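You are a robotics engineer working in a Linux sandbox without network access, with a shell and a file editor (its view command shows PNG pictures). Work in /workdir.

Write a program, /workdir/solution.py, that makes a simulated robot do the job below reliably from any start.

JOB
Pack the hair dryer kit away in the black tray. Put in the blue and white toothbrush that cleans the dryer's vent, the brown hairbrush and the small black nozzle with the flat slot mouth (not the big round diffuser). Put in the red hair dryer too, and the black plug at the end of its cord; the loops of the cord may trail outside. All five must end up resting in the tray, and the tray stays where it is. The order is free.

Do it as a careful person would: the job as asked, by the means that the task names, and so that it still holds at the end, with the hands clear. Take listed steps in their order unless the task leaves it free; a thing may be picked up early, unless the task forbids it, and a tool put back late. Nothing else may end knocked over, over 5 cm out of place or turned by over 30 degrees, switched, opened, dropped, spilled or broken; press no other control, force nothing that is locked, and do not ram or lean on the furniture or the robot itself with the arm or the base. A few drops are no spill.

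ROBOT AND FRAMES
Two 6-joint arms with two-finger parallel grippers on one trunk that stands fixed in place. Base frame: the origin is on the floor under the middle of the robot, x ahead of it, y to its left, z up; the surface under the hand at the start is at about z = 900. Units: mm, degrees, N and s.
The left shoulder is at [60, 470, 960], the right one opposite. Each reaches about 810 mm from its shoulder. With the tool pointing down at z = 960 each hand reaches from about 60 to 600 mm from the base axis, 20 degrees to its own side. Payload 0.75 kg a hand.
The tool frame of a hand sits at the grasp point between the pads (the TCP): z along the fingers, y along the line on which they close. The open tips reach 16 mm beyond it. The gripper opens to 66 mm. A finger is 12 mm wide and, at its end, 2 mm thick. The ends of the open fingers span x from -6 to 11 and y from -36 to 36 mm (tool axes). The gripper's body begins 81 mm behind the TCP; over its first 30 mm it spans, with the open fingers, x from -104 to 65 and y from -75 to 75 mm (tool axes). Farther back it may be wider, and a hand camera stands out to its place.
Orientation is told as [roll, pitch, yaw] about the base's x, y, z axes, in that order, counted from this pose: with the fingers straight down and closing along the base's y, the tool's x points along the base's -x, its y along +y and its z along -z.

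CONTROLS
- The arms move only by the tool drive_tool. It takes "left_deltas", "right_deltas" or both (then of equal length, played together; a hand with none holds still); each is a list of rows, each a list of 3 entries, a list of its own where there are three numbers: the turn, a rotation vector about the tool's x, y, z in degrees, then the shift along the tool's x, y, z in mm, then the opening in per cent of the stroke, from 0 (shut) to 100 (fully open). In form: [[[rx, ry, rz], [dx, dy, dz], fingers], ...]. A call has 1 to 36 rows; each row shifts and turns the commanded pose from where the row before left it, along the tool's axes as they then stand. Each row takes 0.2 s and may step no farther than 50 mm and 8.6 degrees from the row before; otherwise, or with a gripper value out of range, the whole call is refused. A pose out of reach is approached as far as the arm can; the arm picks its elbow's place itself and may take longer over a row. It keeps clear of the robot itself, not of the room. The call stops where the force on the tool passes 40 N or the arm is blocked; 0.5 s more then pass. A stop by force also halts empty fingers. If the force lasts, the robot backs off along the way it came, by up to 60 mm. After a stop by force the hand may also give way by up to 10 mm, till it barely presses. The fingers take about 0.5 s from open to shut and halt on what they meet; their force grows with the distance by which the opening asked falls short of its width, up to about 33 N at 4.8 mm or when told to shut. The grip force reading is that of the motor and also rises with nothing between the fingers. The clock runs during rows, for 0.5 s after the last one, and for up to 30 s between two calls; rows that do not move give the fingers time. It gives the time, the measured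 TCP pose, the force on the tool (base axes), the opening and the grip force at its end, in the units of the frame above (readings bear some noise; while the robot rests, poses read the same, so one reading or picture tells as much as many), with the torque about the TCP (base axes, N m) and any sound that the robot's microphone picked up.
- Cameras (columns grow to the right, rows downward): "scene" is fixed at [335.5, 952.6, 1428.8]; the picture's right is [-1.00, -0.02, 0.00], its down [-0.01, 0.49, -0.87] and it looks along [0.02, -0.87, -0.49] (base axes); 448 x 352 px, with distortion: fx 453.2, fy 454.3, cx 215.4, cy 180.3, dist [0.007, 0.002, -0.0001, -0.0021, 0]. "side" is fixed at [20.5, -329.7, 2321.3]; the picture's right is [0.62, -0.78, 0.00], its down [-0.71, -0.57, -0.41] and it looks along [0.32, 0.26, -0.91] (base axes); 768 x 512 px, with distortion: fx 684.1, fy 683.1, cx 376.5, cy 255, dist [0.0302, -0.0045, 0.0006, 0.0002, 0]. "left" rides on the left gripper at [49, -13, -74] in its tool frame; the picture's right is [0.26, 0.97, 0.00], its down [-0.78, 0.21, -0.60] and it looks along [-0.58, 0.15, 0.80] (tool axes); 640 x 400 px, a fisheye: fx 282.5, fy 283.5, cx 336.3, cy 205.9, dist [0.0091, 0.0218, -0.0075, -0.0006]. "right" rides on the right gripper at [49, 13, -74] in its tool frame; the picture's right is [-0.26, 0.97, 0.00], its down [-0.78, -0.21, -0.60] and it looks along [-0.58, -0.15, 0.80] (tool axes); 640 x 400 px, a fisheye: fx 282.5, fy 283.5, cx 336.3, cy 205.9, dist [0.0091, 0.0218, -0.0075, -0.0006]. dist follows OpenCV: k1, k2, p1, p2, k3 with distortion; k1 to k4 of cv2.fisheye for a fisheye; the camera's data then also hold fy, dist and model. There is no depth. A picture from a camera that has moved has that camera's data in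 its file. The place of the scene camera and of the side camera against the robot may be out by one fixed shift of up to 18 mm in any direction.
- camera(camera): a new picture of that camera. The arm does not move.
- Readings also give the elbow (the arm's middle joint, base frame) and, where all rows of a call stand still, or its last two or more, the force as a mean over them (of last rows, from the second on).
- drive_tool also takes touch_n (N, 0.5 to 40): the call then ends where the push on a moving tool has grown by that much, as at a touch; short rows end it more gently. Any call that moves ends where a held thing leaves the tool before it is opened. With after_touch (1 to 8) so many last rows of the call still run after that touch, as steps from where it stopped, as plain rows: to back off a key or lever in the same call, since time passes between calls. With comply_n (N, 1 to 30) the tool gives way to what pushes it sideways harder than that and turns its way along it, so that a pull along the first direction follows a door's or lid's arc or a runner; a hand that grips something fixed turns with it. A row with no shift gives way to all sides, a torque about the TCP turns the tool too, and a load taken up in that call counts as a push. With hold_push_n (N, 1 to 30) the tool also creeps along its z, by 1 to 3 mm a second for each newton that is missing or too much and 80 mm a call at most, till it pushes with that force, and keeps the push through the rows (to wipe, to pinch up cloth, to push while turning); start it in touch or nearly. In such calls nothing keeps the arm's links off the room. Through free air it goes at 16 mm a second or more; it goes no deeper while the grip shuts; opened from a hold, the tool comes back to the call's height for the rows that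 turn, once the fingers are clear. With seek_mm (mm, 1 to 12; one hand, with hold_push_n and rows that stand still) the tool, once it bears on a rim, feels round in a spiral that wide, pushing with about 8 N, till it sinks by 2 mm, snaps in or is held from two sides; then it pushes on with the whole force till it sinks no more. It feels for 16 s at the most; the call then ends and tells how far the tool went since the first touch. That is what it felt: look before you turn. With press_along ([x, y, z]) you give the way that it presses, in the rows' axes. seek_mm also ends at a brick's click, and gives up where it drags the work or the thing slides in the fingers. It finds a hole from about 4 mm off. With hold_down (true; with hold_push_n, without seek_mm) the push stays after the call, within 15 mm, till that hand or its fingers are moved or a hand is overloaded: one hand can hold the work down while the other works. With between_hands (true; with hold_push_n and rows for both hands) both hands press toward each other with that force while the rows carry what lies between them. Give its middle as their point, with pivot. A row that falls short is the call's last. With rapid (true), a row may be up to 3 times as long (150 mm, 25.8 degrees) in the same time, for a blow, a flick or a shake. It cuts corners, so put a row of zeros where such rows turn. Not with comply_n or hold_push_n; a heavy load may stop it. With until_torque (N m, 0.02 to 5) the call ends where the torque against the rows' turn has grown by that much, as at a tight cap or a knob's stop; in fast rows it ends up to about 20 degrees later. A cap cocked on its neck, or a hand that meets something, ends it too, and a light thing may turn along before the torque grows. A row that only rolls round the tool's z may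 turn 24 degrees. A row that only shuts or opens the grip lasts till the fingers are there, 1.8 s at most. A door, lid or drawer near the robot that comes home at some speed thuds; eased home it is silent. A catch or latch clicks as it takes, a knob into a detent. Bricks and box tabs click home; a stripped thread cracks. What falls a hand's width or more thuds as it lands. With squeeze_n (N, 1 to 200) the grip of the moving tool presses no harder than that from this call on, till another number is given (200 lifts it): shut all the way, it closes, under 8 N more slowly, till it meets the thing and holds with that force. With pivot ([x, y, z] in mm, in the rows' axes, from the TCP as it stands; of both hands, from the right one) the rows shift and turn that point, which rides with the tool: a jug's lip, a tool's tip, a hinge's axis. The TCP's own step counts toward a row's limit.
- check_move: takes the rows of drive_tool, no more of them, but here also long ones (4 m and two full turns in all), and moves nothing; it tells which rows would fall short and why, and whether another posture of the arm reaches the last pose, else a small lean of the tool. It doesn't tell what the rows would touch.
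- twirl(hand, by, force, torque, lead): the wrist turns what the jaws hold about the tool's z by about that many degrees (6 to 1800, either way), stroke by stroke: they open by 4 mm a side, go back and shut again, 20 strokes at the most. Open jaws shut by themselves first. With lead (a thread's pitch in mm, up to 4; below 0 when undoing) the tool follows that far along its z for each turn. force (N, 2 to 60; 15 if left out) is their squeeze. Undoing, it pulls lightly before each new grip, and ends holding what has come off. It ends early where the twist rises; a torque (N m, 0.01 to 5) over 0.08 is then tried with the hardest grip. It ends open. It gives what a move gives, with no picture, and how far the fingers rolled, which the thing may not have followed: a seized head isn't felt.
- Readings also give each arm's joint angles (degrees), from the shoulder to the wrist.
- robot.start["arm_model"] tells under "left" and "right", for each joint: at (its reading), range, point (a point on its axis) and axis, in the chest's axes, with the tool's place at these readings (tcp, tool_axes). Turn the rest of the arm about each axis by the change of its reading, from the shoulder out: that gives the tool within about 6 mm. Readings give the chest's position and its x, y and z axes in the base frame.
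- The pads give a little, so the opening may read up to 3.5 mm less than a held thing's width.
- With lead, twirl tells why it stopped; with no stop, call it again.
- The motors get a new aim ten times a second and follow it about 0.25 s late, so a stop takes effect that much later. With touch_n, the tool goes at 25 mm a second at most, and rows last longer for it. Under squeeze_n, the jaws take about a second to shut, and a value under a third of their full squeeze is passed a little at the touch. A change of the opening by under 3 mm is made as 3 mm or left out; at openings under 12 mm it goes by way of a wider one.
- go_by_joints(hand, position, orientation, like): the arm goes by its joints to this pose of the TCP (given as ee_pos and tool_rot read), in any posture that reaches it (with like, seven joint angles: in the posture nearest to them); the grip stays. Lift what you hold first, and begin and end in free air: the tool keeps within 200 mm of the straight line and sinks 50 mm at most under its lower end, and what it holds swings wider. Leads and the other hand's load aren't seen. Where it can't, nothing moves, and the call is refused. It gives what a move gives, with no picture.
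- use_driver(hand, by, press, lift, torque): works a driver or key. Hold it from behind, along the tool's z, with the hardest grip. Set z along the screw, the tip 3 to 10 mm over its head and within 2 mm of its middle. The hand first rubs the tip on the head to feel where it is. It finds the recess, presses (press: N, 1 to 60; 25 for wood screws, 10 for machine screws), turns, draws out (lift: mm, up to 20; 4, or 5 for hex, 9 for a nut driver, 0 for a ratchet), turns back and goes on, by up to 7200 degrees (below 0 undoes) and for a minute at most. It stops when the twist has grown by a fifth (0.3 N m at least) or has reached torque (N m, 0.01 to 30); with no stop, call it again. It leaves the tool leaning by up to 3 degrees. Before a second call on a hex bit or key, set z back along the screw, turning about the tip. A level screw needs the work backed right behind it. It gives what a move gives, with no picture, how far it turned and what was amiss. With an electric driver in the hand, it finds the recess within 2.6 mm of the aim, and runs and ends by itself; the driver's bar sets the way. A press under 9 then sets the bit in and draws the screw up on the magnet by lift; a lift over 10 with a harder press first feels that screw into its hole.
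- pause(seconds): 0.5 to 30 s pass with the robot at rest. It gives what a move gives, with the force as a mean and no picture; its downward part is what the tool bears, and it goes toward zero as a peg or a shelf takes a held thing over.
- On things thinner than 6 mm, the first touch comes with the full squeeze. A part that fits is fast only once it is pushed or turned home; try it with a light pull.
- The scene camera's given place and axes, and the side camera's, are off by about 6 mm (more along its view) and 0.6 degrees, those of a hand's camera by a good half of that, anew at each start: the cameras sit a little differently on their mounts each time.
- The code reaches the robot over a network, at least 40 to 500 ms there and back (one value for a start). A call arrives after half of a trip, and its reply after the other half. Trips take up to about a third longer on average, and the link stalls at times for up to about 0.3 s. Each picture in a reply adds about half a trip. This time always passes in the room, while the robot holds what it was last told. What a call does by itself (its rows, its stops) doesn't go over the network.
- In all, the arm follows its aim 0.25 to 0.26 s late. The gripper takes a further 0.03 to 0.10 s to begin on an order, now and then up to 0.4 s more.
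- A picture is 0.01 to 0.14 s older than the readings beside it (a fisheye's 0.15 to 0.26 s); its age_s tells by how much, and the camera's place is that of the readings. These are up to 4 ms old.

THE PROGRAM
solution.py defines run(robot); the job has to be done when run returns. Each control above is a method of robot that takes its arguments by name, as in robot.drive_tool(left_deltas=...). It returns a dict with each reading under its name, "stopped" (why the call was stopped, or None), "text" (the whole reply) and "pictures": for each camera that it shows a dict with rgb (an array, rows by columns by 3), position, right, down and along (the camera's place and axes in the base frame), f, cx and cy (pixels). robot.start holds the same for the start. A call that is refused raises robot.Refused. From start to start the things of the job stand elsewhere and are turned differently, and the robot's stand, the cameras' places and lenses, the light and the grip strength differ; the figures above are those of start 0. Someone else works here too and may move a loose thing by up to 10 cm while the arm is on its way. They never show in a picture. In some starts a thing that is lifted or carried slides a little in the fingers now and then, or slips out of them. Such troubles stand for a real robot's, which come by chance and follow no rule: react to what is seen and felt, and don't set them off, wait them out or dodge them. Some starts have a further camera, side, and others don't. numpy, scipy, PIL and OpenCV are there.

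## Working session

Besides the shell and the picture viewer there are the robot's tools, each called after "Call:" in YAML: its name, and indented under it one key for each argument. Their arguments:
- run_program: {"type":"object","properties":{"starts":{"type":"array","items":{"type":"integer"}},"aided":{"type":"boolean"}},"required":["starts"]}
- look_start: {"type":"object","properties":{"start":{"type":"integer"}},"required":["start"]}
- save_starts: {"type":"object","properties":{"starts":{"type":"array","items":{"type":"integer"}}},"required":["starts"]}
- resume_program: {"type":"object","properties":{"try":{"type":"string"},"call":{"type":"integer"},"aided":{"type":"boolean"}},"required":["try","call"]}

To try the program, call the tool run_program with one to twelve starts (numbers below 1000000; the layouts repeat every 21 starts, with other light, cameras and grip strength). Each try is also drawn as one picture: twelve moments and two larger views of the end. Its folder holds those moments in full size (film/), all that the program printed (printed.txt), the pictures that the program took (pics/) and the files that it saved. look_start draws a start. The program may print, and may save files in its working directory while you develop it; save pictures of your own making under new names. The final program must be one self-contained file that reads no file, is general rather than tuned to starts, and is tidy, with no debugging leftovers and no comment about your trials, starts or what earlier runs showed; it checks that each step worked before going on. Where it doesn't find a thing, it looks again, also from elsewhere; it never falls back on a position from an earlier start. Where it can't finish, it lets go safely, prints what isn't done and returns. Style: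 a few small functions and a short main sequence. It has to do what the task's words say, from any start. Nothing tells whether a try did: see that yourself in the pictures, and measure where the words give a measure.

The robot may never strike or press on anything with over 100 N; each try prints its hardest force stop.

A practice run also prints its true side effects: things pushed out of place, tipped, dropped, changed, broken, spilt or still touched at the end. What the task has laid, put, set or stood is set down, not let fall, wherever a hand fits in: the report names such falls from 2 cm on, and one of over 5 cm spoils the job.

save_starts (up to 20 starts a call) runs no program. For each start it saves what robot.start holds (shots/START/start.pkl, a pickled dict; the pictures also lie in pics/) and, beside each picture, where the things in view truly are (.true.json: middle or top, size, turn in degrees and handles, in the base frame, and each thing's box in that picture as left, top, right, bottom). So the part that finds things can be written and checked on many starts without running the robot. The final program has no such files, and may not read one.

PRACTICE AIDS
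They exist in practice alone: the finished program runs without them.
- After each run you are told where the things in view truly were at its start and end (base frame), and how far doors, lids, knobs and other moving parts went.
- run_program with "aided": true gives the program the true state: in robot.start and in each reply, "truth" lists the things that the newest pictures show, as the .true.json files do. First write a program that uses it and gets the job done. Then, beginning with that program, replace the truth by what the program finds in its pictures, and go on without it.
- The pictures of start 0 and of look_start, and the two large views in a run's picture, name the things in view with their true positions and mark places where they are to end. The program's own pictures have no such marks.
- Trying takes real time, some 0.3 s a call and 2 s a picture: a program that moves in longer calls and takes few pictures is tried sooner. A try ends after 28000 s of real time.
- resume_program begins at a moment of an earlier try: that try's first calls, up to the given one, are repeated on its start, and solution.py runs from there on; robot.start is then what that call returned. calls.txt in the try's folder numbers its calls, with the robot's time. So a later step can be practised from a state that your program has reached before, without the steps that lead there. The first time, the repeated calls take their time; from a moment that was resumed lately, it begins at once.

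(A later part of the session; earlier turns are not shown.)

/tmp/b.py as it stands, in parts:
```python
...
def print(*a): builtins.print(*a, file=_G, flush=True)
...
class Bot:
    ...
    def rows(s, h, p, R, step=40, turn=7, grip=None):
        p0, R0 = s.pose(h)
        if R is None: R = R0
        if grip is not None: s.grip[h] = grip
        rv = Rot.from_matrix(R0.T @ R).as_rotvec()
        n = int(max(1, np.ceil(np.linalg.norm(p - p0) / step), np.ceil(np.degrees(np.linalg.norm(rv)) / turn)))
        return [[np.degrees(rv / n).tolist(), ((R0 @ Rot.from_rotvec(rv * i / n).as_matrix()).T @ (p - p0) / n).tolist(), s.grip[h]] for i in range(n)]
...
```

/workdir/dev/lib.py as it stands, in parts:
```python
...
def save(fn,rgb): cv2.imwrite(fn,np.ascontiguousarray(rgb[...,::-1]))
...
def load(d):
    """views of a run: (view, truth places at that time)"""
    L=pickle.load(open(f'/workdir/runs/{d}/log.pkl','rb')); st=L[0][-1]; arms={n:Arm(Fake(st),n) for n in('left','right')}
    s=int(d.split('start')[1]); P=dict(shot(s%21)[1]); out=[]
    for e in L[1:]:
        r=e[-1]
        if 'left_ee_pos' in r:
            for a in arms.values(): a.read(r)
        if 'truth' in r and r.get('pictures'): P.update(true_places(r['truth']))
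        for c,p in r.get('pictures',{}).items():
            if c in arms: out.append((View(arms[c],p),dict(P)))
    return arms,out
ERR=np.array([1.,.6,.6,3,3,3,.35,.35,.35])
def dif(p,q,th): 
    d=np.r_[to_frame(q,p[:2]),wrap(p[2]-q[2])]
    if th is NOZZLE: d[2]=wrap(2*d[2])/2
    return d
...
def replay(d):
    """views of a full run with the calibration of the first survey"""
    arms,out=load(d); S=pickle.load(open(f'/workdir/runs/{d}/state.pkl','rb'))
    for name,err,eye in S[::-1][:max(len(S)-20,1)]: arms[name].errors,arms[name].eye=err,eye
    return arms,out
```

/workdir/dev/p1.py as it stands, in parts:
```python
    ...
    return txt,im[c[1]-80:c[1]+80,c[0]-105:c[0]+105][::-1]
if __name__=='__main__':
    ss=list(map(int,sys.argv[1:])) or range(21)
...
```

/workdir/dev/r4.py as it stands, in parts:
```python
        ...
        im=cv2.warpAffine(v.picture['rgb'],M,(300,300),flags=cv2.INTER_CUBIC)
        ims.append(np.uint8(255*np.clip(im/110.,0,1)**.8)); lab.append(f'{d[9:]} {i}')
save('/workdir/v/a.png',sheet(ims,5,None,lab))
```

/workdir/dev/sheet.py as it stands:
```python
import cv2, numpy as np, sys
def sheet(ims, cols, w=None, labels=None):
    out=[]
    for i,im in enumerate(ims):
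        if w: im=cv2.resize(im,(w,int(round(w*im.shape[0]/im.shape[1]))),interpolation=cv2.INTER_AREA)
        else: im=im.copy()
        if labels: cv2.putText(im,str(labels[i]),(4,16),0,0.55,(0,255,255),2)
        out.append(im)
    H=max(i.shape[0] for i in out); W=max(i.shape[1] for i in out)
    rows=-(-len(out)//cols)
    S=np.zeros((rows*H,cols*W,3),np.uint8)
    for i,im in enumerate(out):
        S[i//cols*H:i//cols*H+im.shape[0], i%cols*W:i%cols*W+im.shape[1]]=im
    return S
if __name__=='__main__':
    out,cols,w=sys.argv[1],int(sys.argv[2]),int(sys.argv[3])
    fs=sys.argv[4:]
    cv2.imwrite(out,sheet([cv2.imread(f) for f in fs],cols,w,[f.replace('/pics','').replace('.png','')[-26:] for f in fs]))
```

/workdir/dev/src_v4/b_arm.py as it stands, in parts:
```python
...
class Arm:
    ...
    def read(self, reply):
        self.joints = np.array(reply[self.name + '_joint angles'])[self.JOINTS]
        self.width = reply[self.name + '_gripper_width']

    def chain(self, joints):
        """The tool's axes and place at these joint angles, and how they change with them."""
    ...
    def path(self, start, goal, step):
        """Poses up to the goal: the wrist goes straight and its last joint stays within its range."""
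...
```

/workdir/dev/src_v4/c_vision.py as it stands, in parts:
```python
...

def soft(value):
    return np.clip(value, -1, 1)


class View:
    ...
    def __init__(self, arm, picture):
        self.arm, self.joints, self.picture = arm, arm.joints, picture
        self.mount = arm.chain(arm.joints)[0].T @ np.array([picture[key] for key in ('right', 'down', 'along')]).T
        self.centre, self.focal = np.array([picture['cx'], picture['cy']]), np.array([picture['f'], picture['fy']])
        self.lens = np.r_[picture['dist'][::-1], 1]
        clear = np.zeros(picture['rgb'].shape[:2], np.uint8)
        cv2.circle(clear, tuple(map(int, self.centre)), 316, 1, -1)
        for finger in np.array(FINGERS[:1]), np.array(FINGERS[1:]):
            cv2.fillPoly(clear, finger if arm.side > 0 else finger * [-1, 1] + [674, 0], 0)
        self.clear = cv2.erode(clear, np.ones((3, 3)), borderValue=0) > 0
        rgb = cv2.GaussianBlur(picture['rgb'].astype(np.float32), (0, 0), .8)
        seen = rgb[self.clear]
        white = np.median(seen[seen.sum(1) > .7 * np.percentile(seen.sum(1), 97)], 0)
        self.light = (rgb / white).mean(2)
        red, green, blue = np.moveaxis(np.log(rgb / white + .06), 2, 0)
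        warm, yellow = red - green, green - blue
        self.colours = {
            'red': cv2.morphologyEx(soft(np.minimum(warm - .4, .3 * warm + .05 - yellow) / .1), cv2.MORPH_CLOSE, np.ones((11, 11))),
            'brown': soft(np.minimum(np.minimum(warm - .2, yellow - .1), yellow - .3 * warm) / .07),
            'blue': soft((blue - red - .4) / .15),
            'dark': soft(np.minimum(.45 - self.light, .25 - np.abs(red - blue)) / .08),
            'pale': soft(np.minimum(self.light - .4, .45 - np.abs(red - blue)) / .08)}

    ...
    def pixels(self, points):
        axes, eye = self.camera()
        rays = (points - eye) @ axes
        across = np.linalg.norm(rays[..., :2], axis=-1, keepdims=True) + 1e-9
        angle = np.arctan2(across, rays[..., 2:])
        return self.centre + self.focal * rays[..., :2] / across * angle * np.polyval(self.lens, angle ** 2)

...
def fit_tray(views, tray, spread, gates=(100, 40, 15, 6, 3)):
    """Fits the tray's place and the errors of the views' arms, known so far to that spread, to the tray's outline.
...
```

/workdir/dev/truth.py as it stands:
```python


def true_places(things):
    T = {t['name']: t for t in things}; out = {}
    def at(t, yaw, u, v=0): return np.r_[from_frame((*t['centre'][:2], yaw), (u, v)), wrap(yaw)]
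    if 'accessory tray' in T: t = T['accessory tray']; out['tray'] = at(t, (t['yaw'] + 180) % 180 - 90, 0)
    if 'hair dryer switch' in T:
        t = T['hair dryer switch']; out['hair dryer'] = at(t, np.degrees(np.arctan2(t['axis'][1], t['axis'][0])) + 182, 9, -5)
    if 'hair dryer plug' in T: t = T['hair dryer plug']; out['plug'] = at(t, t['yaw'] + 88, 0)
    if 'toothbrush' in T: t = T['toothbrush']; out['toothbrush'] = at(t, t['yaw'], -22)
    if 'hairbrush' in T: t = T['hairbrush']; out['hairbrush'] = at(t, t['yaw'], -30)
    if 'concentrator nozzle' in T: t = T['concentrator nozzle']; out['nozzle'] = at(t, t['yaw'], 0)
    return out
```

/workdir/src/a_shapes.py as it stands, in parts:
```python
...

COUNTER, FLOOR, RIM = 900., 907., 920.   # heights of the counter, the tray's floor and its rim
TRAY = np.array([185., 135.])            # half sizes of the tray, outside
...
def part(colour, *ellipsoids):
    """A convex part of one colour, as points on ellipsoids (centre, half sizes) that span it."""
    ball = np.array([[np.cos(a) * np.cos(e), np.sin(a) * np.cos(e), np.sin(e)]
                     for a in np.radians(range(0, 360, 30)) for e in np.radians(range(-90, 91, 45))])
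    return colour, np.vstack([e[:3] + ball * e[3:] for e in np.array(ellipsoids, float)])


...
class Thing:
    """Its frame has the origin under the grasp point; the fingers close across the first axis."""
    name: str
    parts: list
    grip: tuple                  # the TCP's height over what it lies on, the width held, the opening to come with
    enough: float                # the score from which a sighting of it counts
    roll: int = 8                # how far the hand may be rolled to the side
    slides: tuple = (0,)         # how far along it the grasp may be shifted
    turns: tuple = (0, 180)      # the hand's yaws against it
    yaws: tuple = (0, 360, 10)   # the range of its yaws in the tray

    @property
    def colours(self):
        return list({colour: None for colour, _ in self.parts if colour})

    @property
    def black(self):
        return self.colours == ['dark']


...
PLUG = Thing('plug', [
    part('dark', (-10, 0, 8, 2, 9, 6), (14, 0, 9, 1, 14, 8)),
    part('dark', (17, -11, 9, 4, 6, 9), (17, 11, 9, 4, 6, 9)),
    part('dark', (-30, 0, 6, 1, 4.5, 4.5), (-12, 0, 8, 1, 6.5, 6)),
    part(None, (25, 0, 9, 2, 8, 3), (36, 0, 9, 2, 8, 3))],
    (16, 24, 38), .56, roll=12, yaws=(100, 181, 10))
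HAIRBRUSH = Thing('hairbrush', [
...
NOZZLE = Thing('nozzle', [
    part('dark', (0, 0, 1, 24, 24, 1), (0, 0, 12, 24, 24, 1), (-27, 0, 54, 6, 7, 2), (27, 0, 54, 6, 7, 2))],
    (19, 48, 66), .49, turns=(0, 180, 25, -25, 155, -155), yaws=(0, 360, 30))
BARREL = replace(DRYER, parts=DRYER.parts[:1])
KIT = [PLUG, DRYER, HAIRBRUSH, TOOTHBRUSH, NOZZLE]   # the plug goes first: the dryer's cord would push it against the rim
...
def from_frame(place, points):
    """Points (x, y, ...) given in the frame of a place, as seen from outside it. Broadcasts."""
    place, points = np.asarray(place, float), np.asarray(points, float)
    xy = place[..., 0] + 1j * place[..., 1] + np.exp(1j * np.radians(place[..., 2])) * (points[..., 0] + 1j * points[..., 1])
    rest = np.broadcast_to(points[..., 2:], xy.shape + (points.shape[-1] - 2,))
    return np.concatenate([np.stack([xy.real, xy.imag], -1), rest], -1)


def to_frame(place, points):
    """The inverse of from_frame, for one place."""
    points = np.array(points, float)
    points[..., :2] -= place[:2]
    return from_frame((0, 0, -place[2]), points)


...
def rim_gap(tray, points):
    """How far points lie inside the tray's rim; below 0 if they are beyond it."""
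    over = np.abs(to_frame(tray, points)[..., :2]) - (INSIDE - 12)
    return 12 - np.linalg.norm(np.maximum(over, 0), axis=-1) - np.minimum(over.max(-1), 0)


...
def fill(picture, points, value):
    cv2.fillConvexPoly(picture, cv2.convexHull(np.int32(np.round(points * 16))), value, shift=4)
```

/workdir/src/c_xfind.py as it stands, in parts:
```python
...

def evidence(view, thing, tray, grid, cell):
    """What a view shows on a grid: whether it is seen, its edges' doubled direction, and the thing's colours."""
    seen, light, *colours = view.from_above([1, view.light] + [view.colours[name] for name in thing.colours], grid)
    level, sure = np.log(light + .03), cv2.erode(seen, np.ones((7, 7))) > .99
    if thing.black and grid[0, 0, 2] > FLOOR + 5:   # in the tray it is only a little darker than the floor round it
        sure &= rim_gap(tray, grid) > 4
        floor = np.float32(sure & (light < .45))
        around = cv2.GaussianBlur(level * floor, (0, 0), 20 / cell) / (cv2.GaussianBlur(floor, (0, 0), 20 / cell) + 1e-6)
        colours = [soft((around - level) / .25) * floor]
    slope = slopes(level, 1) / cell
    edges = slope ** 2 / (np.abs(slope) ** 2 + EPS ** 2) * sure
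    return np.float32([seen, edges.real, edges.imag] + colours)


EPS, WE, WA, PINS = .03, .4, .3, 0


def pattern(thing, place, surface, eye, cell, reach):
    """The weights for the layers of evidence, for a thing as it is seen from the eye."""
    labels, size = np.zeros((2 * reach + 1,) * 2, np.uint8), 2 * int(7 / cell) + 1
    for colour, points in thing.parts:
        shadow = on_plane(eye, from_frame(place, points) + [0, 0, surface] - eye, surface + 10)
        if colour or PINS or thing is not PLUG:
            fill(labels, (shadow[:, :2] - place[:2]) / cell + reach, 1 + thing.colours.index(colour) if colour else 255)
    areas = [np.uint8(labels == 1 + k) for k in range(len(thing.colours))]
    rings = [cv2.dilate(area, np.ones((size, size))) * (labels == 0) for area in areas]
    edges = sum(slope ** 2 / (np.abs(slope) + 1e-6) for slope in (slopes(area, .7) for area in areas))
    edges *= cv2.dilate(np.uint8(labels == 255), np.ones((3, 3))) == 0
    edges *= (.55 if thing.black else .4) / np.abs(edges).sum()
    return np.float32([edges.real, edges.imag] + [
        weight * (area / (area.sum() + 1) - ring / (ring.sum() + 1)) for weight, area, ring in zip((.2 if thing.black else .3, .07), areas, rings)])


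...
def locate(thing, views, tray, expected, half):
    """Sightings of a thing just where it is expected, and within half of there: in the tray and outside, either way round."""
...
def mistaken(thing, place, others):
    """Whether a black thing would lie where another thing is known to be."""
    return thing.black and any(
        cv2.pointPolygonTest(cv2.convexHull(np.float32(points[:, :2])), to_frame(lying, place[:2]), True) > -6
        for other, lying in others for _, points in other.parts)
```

View /workdir/v/a.png

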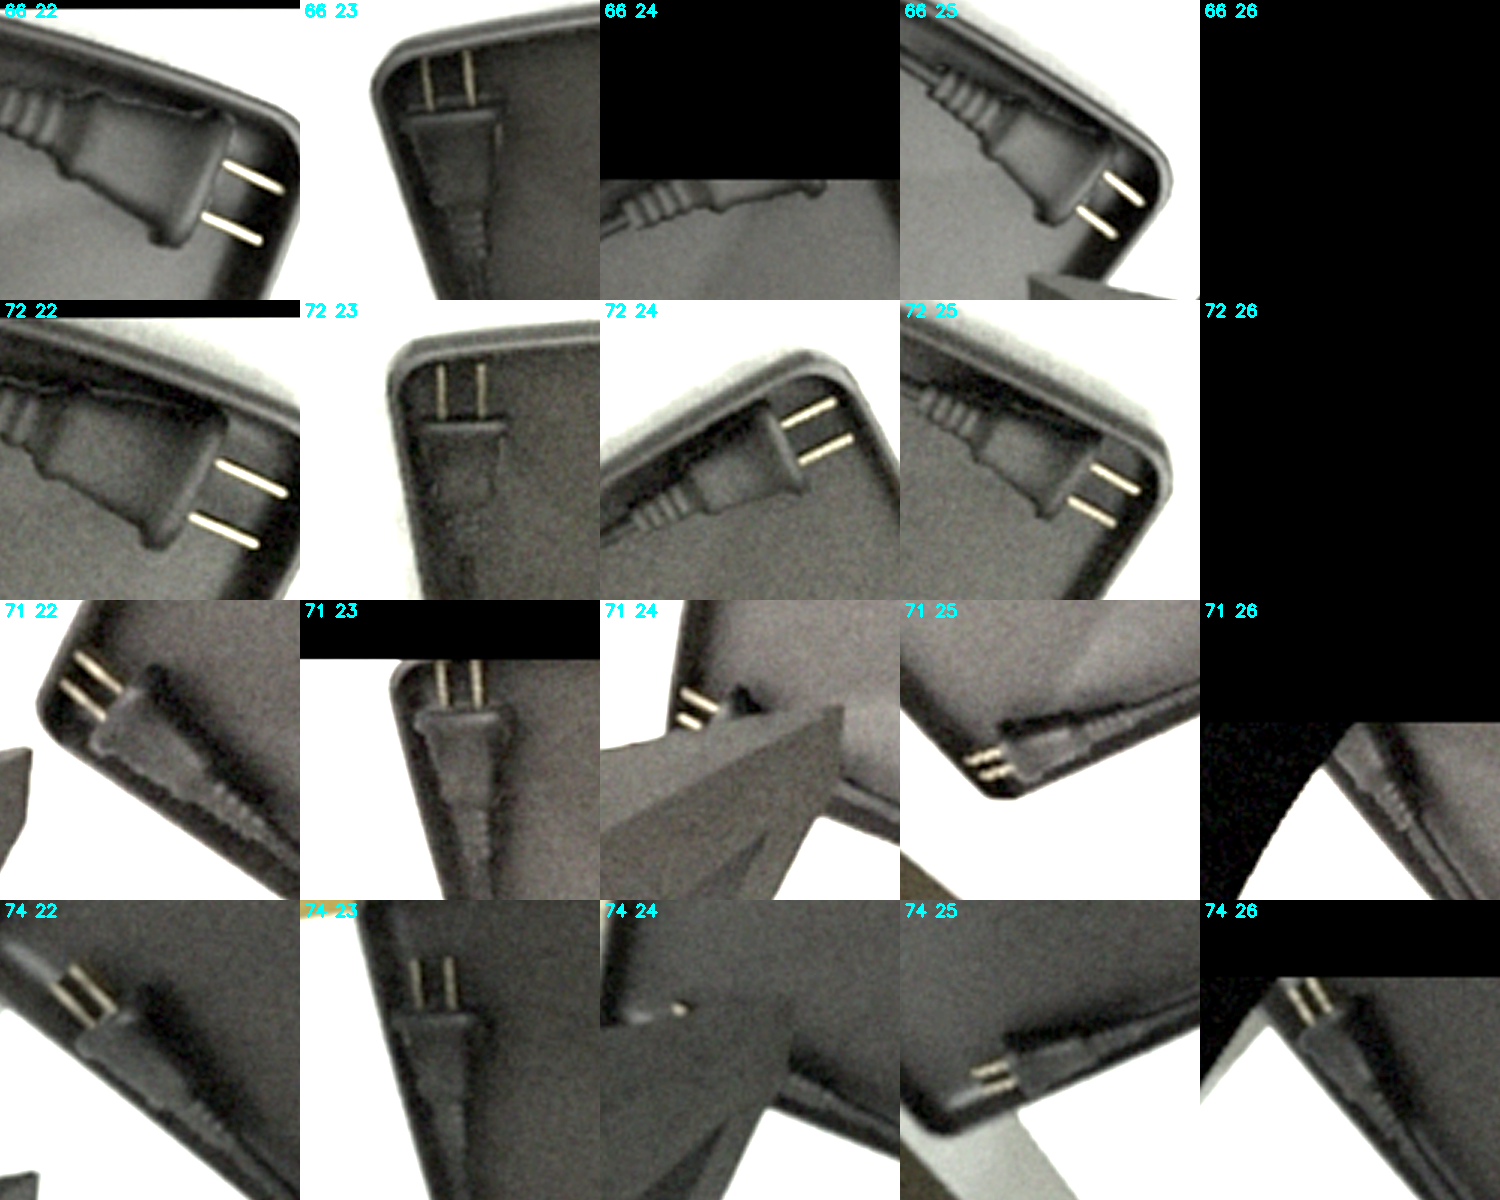

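```bash
cd /workdir/dev; export OMP_NUM_THREADS=1; cat > r5.py <<'E'
"""crops round the true plug with candidate layers"""
from lib import *
ims=[];lab=[]
def layers(v):
    rgb=cv2.GaussianBlur(v.picture['rgb'].astype(np.float32),(0,0),.8)
    seen=rgb[v.clear]; white=np.median(seen[seen.sum(1)>.7*np.percentile(seen.sum(1),97)],0)
    lin=rgb/white
    red,green,blue=np.moveaxis(np.log(lin+.06),2,0)
    k=np.ones((7,7))
    return cv2.morphologyEx(np.log(v.light+.06),cv2.MORPH_TOPHAT,k), red-blue
for spec in sys.argv[1:]:
    d,ids=spec.split(':'); arms,out=replay(d)
    for i in map(int,ids.split(',')):
        v,P=out[i]; u=v.pixels(np.r_[from_frame(P['plug'],(10,0)),912.]); 
        M=np.float32([[2,0,100-2*u[0]],[0,2,100-2*u[1]]])
        w=lambda a: cv2.warpAffine(a,M,(200,200),flags=cv2.INTER_NEAREST)
        a,b=layers(v)
        g=lambda x: np.uint8(255*np.clip(w(x),0,1))[...,None].repeat(3,2)
        ims.append(np.vstack([w(v.picture['rgb']),g(a),g(b*3+.2)])); lab.append(f'{d[9:]} {i}')
save('/workdir/v/a.png',sheet(ims,8,None,lab))
E
python r5.py 013_start66:20,21,22,23 013_start74:10,20,22,25 013_start67:11,20,25,27 013_start71:20,22,23,25
```

```text
(no output)
```

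View /workdir/v/a.png

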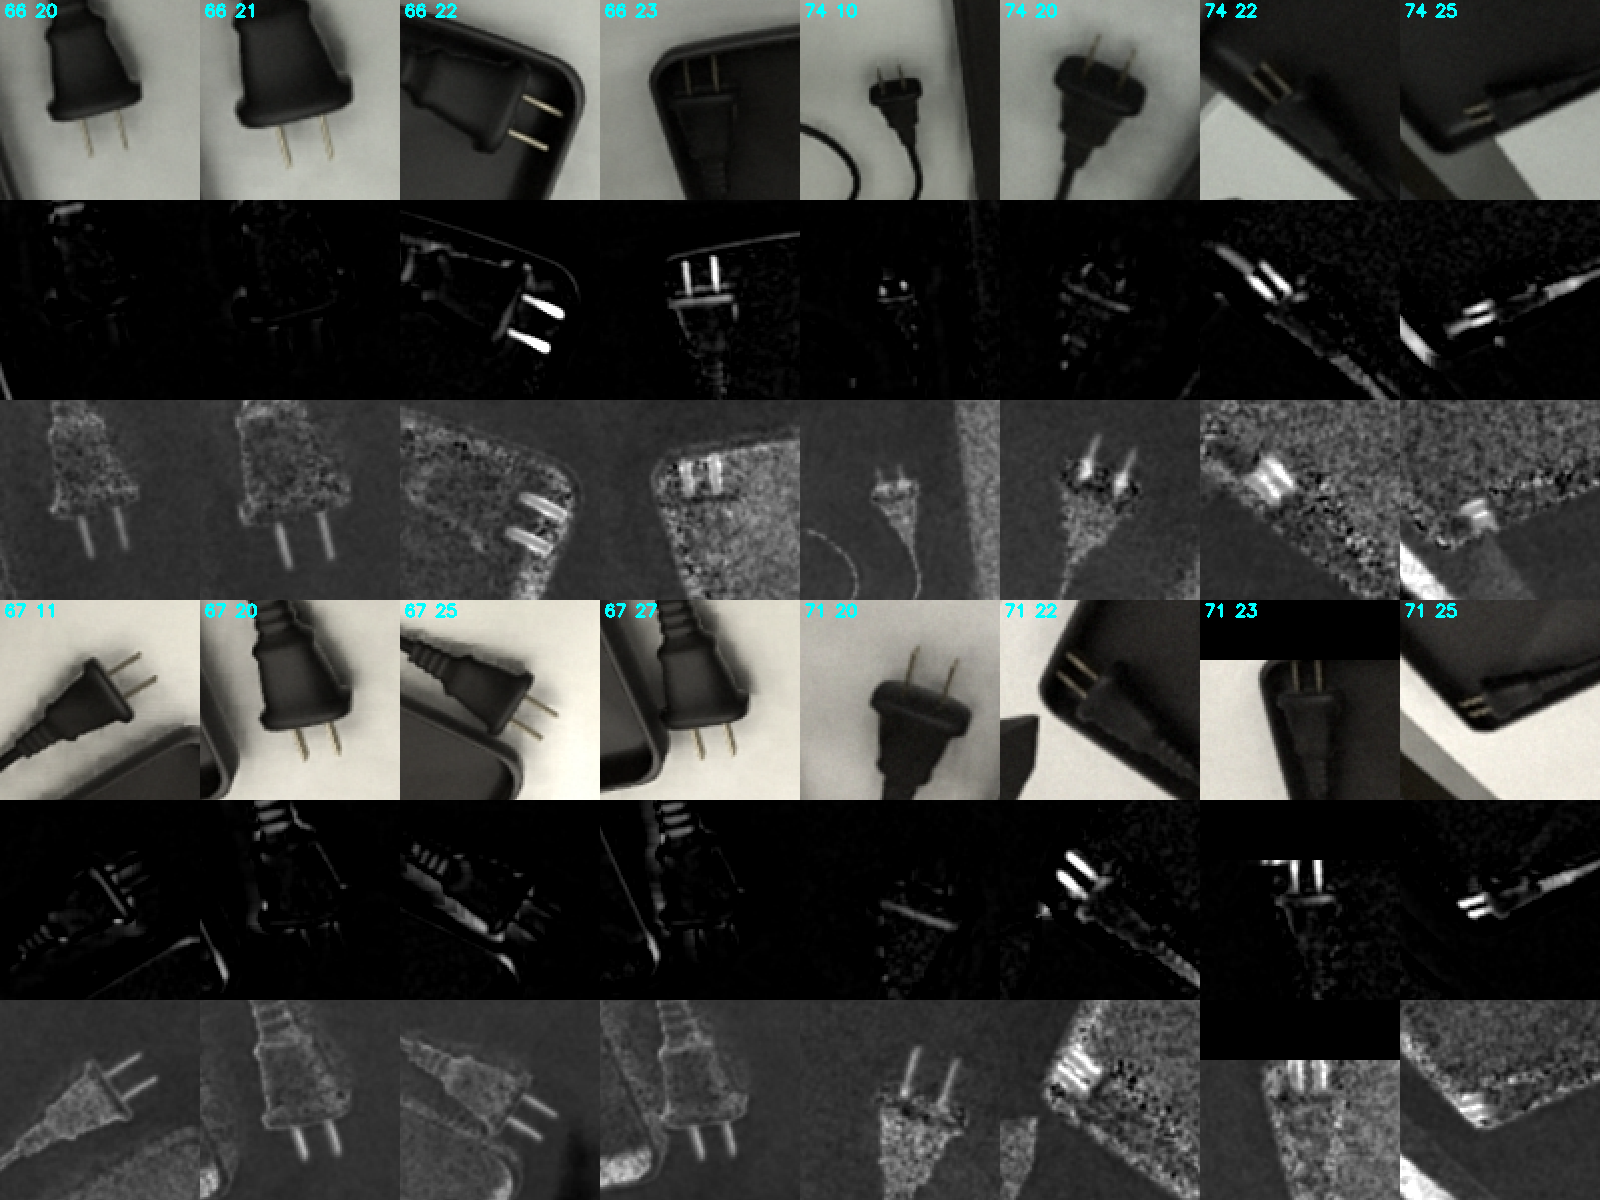

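```bash
cd /workdir; python - <<'E'
s=open('src/a_shapes.py').read()
s=s.replace("900., 907., 920.","900., 904., 920.")
s=s.replace("""    part(None, (25, 0, 9, 2, 8, 3), (36, 0, 9, 2, 8, 3))],
    (16, 24, 38), .56, roll=12, yaws=(100, 181, 10))""","""    *(part('brass', (23, y, 9, 1, 1.2, 2), (37, y, 9, 1, 1.2, 2)) for y in (-6.4, 6.4))],
    (13, 24, 38), .56, (.45, .17, .25), roll=12, yaws=(130, 181, 10))""")
s=s.replace("""    roll: int = 8 ""","""    weights: tuple = (.4, .3, .07)   # how much its edges and each of its colours count toward that
    roll: int = 8 """)
s=s.replace("(19, 48, 66), .49, turns","(19, 48, 66), .49, (.55, .2), turns")
s=s.replace("return self.colours == ['dark']","return self.colours[0] == 'dark'")
open('src/a_shapes.py','w').write(s)
s=open('src/c_vision.py').read()
s=s.replace("""        self.colours = {
""","""        gilt = cv2.morphologyEx(rgb / white @ np.float32([.5, .5, -1]), cv2.MORPH_TOPHAT, np.ones((9, 9)))
        self.colours = {
            'brass': cv2.dilate(soft((gilt - GILT) / GILT2), np.ones((2, 2))),
""")
s=s.replace("def soft(value)","GILT, GILT2 = .04, .02\n\n\ndef soft(value)")
open('src/c_vision.py','w').write(s)
s=open('src/c_xfind.py').read()
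s=s.replace("def evidence(view, thing, tray, grid, cell):","def evidence(view, thing, tray, surface, grid, cell):")
s=s.replace("if thing.black and grid[0, 0, 2] > FLOOR + 5:","if thing.black and surface == FLOOR:")
s=s.replace("colours = [soft((around - level) / .25) * floor]","colours[0] = soft((around - level) / .25) * floor")
s=s.replace("EPS ** 2",".001").replace("EPS, WE, WA, PINS = .03, .4, .3, 0\n\n\n","")
s=s.replace("""        if colour or PINS or thing is not PLUG:
            fill(""","""        fill(""")
s=s.replace("edges *= (.55 if thing.black else .4) / np","edges *= thing.weights[0] / np")
s=s.replace("zip((.2 if thing.black else .3, .07), areas, rings)","zip(thing.weights[1:], areas, rings)")
s=s.replace("evidence(view, thing, tray, grid, cell)","evidence(view, thing, tray, surface, grid, cell)")
open('src/c_xfind.py','w').write(s)
E
cd dev; export OMP_NUM_THREADS=1; cat > r5.py <<'E'
from lib import *
ims=[];lab=[]
for spec in sys.argv[1:]:
    d,ids=spec.split(':'); arms,out=replay(d)
    for i in map(int,ids.split(',')):
        v,P=out[i]; im=v.picture['rgb'].copy(); b=(v.colours['brass']+1)/2
        im=np.uint8(255*(im/255.)**.6*(1-b[...,None])+b[...,None]*[255,0,255])
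        ims.append(im); lab.append(f'{d[9:]} {i}')
save('/workdir/v/a.png',sheet(ims,3,None,lab))
E
python r5.py 013_start66:20,23,25 013_start74:10,22,55 013_start67:11,25,80 013_start71:23,25,70
```

```text
(no output)
```

View /workdir/v/a.png

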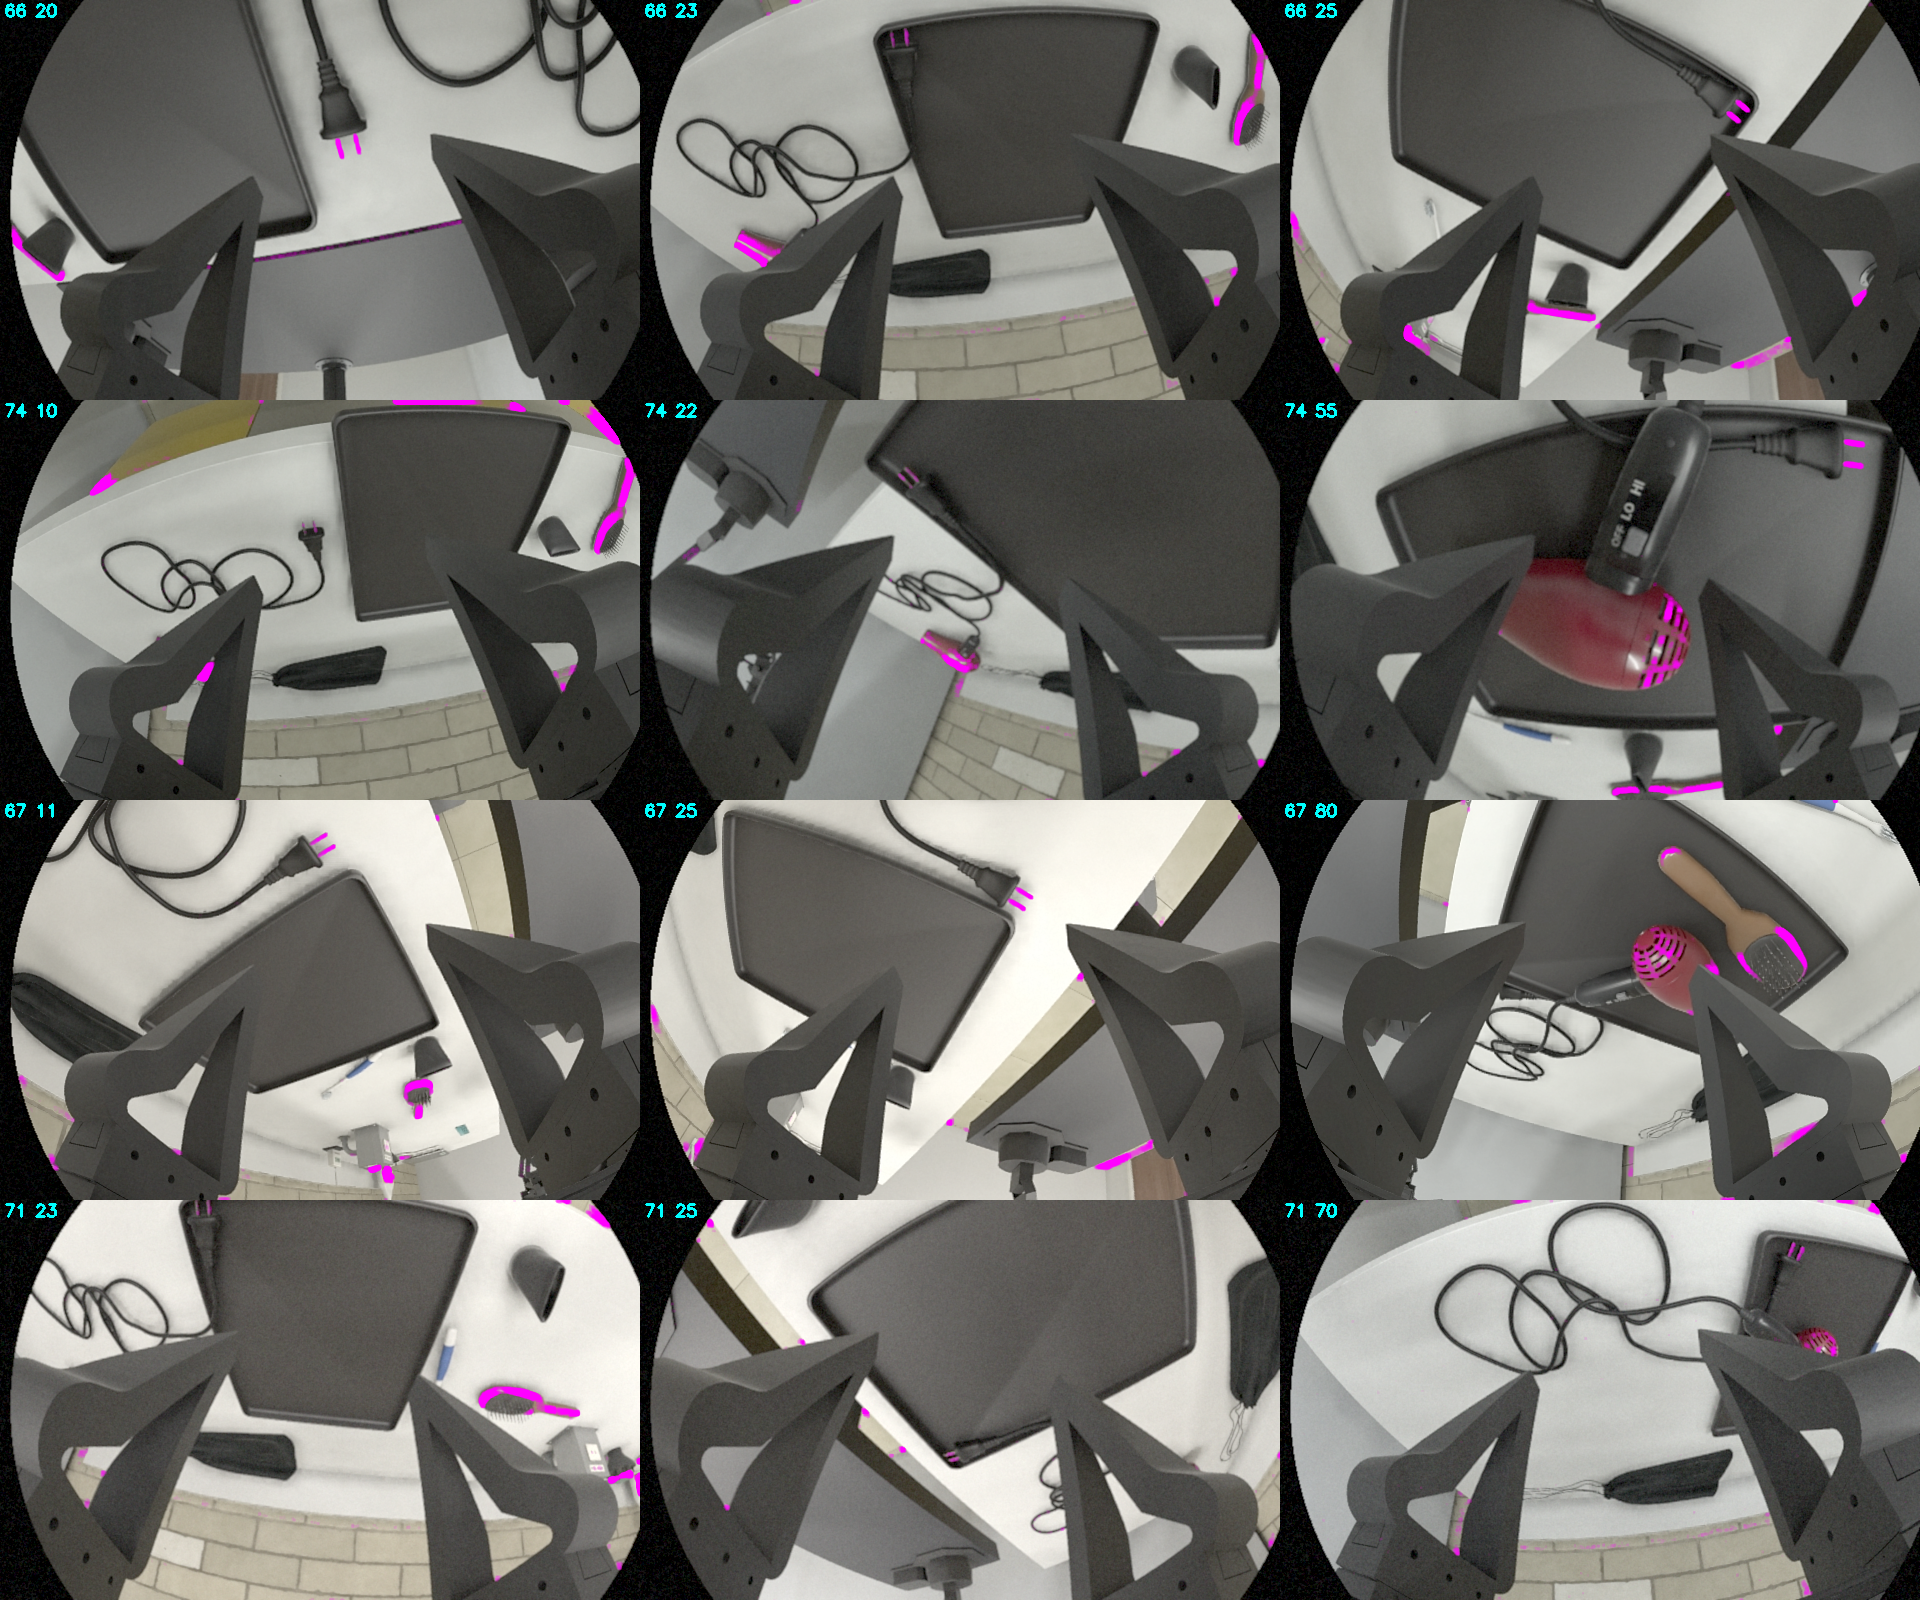

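```bash
cd /workdir; python - <<'E'
s=open('src/c_vision.py').read()
s=s.replace("""        gilt = cv2.morphologyEx(rgb / white @ np.float32([.5, .5, -1]), cv2.MORPH_TOPHAT, np.ones((9, 9)))
""","""        gilt = cv2.morphologyEx(rgb / white @ np.float32([0, 1, -1]), cv2.MORPH_TOPHAT, np.ones((9, 9)))
        gilt *= cv2.dilate(cv2.blur(warm, (5, 5)), np.ones((7, 7))) < .25
""")
s=s.replace("GILT, GILT2 = .04, .02","GILT, GILT2 = .025, .012")
open('src/c_vision.py','w').write(s)
E
cd dev; export OMP_NUM_THREADS=1; python r5.py 013_start66:20,23,25 013_start74:10,22,55 013_start67:11,25,80 013_start71:23,25,70
cat > k4.py <<'E'
"""follow on windows of logged views: true and false scores"""
from lib import *
from multiprocessing import Pool
import os
name=sys.argv[1]; th={t.name:t for t in KIT}[name]
exec(os.environ.get('X',''))
def one(d):
    arms,out=replay(d); rng=np.random.default_rng(0); rows=[]
    tray0=fit_tray([v for v,P in out[:20]],out[0][1]['tray'],ERR/1e3)[0]; off=tray0-out[0][1]['tray']; c0=out[0][1]['tray']
    def conv(p): return np.r_[from_frame(tray0,to_frame(c0,p[:2])),p[2]+off[2]]
    i=20; groups=[]
    while i<len(out)-4:
        z=[out[k][0].arm.chain(out[k][0].joints)[1][2] for k in range(i,i+5)]
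        if z[0]<1060 and min(z[1:])>1060 and len({out[k][0].arm for k in range(i,i+5)})==1: groups.append(range(i,i+5)); i+=5
        else: i+=1
    for g in groups[:int(os.environ.get('N',8))]:
        P=out[g[0]][1]; P=out[g[-1]][1]; tray=conv(P['tray']); t=conv(P[name]); views=[out[k][0] for k in g]
        if rim_gap(tray,t[:2])<-50: continue
        exp=t+rng.uniform(-1,1,3)*[40,40,40]
        S=[s for s in locate(th,views,tray,exp,90) if not mistaken(th,s.place,[(o,conv(P[o.name])) for o in KIT if o is not th and (th is PLUG or o is not PLUG)])]
        ok=lambda s: np.linalg.norm(dif(s.place,t,th)[:2])<12 and abs(dif(s.place,t,th)[2])<(25 if th is not NOZZLE else 91)
        T=max([s for s in S if ok(s)],default=None,key=first); F=max([s for s in S if not ok(s)],default=None,key=first)
        rows.append(f"{d[4:]} {g[0]:3d} {'in ' if rim_gap(tray,t[:2])>0 else 'out'} {to_frame(tray,t).round()} T {T.score if T else 0:.2f} {dif(T.place,t,th).round() if T else ''} F {F.score if F else 0:.2f} {dif(F.place,t,th).round() if F else ''} {'BAD' if not T or F and F.score>T.score else ''}".replace('. ',' ').replace('.]',']').replace('  ',' '))
    return rows
if __name__=='__main__':
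    ds=[os.path.basename(p) for a in sys.argv[2:] for p in sorted(glob.glob('/workdir/runs/'+a))]
    for r in Pool(2).map(one,ds): print('\n'.join(r))
E
time python k4.py plug '013*'
```

```text
start63 29 in [-140 -114 171] T 0.71 [-2 -2 7] F 0.61 [ 58  4 -171] 
start63 36 in [-145 -114 175] T 0.28 [-0 -4 9] F 0.29 [ 1 16 -5] BAD
start63 43 in [-147 -113 -180] T 0.52 [-5 -1 4] F 0.52 [ -2 13 -18] 
start63 52 in [-147 -107 -171] T 0.53 [-4 -1 3] F 0.34 [ -4 19 -11] 
start63 59 in [-147 -107 -171] T 0.24 [-4 -4 9] F 0.25 [-62 90 103] BAD
start63 66 in [-147 -107 -171] T 0.30 [-3 -2 7] F 0.28 [ 0 19 -27] 
start63 73 in [-147 -107 -171] T 0.33 [-4 -1 5] F 0.28 [ -1 23 -11] 
start66 22 in [-145 -114 174] T 0.52 [-2 -1 4] F 0.44 [-2 13 2] 
start66 29 in [-140 -115 158] T 0.52 [-3 -1 4] F 0.20 [ 5 18 172] 
start66 40 in [-140 -115 158] T 0.38 [-1 -1 4] F 0.27 [ -70  3 -170] 
start66 47 in [-140 -115 158] T 0.00 F 0.36 [ -26 -134 104] BAD
start66 54 in [-140 -115 159] T 0.00 F 0.35 [ -5 12 -11] BAD
start66 61 in [-140 -115 159] T 0.00 F 0.44 [ -3 12 -11] BAD
start67 22 out [-149 -155 175] T 0.83 [-4 1 1] F 0.23 [ -4 16 -27] 
start67 29 out [-150 -156 -179] T 0.88 [-3 1 1] F 0.24 [  4  6 -163] 
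start67 36 out [-146 -157 -173] T 0.95 [-4 1 1] F 0.24 [  3  4 -157] 
start67 43 out [-146 -154 -169] T 0.78 [-3 -0 1] F 0.25 [ -10  0 -161] 
start67 71 out [-147 -157 -168] T 0.90 [-3 0 2] F 0.25 [  4  5 -164] 
start67 78 out [-147 -157 -168] T 0.76 [-3 1 2] F 0.18 [ -8  -0 -152] 
start67 85 out [-147 -157 -168] T 0.79 [-3 1 2] F 0.22 [  7  0 -168] 
start67 91 out [-147 -157 -168] T 0.54 [-3 -0 2] F 0.21 [ 12 -35 60] 
start71 22 in [-146 -112 176] T 0.25 [-3 -2 8] F 0.32 [ -1 15 -14] BAD
start71 29 in [-145 -107 170] T 0.47 [-3 -2 4] F 0.29 [ 36 -18 110] 
start71 56 in [-140 -94 164] T 0.34 [-3 3 -2] F 0.23 [  4  38 -160] 
start71 83 in [-144 -115 175] T 0.23 [-5 -2 7] F 0.27 [-53  9 -9] BAD
start71 92 in [-144 -115 175] T 0.00 F 0.22 [-54 12 -7] BAD
start71 99 in [-143 -115 175] T 0.00 F 0.28 [ 1 15 -11] BAD
start71 106 in [-143 -115 175] T 0.32 [-4 -3 9] F 0.35 [ -0 14 -13] BAD
start71 113 in [-143 -115 175] T 0.82 [-2 -1 5] F 0.29 [ 37 -17 107] 
start72 22 in [-141 -114 174] T 0.65 [-2 -1 6] F 0.47 [-2 13 -0] 
start72 29 in [-140 -109 173] T 0.28 [-4 -4 7] F 0.20 [ -21  20 -175] 
start72 39 in [-143 -107 177] T 0.56 [-3 1 -1] F 0.32 [ 35 -28 105] 
start72 66 in [-143 -102 -171] T 0.33 [-4 -1 5] F 0.21 [ -24  33 -179] 
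start72 75 in [-143 -102 -171] T 0.31 [-4 -0 5] F 0.24 [-63 100 103] 
start72 102 in [-143 -102 -171] T 0.31 [-3 -2 7] F 0.36 [ 22 -80 61] BAD
start72 109 in [-143 -102 -171] T 0.47 [-3 0 3] F 0.30 [ 31 -24 97] 
start74 22 in [-118 -115 177] T 0.31 [-3 -9 -5] F 0.33 [ -2 14 -15] BAD
start74 29 in [-119 -114 179] T 0.55 [-3 -1 3] F 0.51 [ 57  2 -177] 
start74 56 in [-116 -112 -170] T 0.33 [-4 -4 10] F 0.28 [ 3 17 -26] 
start74 62 in [-116 -112 -170] T 0.00 F 0.27 [ 29  15 -172] BAD
start74 85 in [-114 -112 -168] T 0.37 [-3 -6 16] F 0.35 [ -1 20 -26] 
start74 92 in [-114 -112 -168] T 0.35 [-3 -3 12] F 0.33 [ 3 18 -24] 
start74 99 in [-114 -112 -168] T 0.28 [-2 -4 10] F 0.38 [ 59  7 -174] BAD
real	0m32.552s
user	1m1.843s
sys	0m1.833s
```

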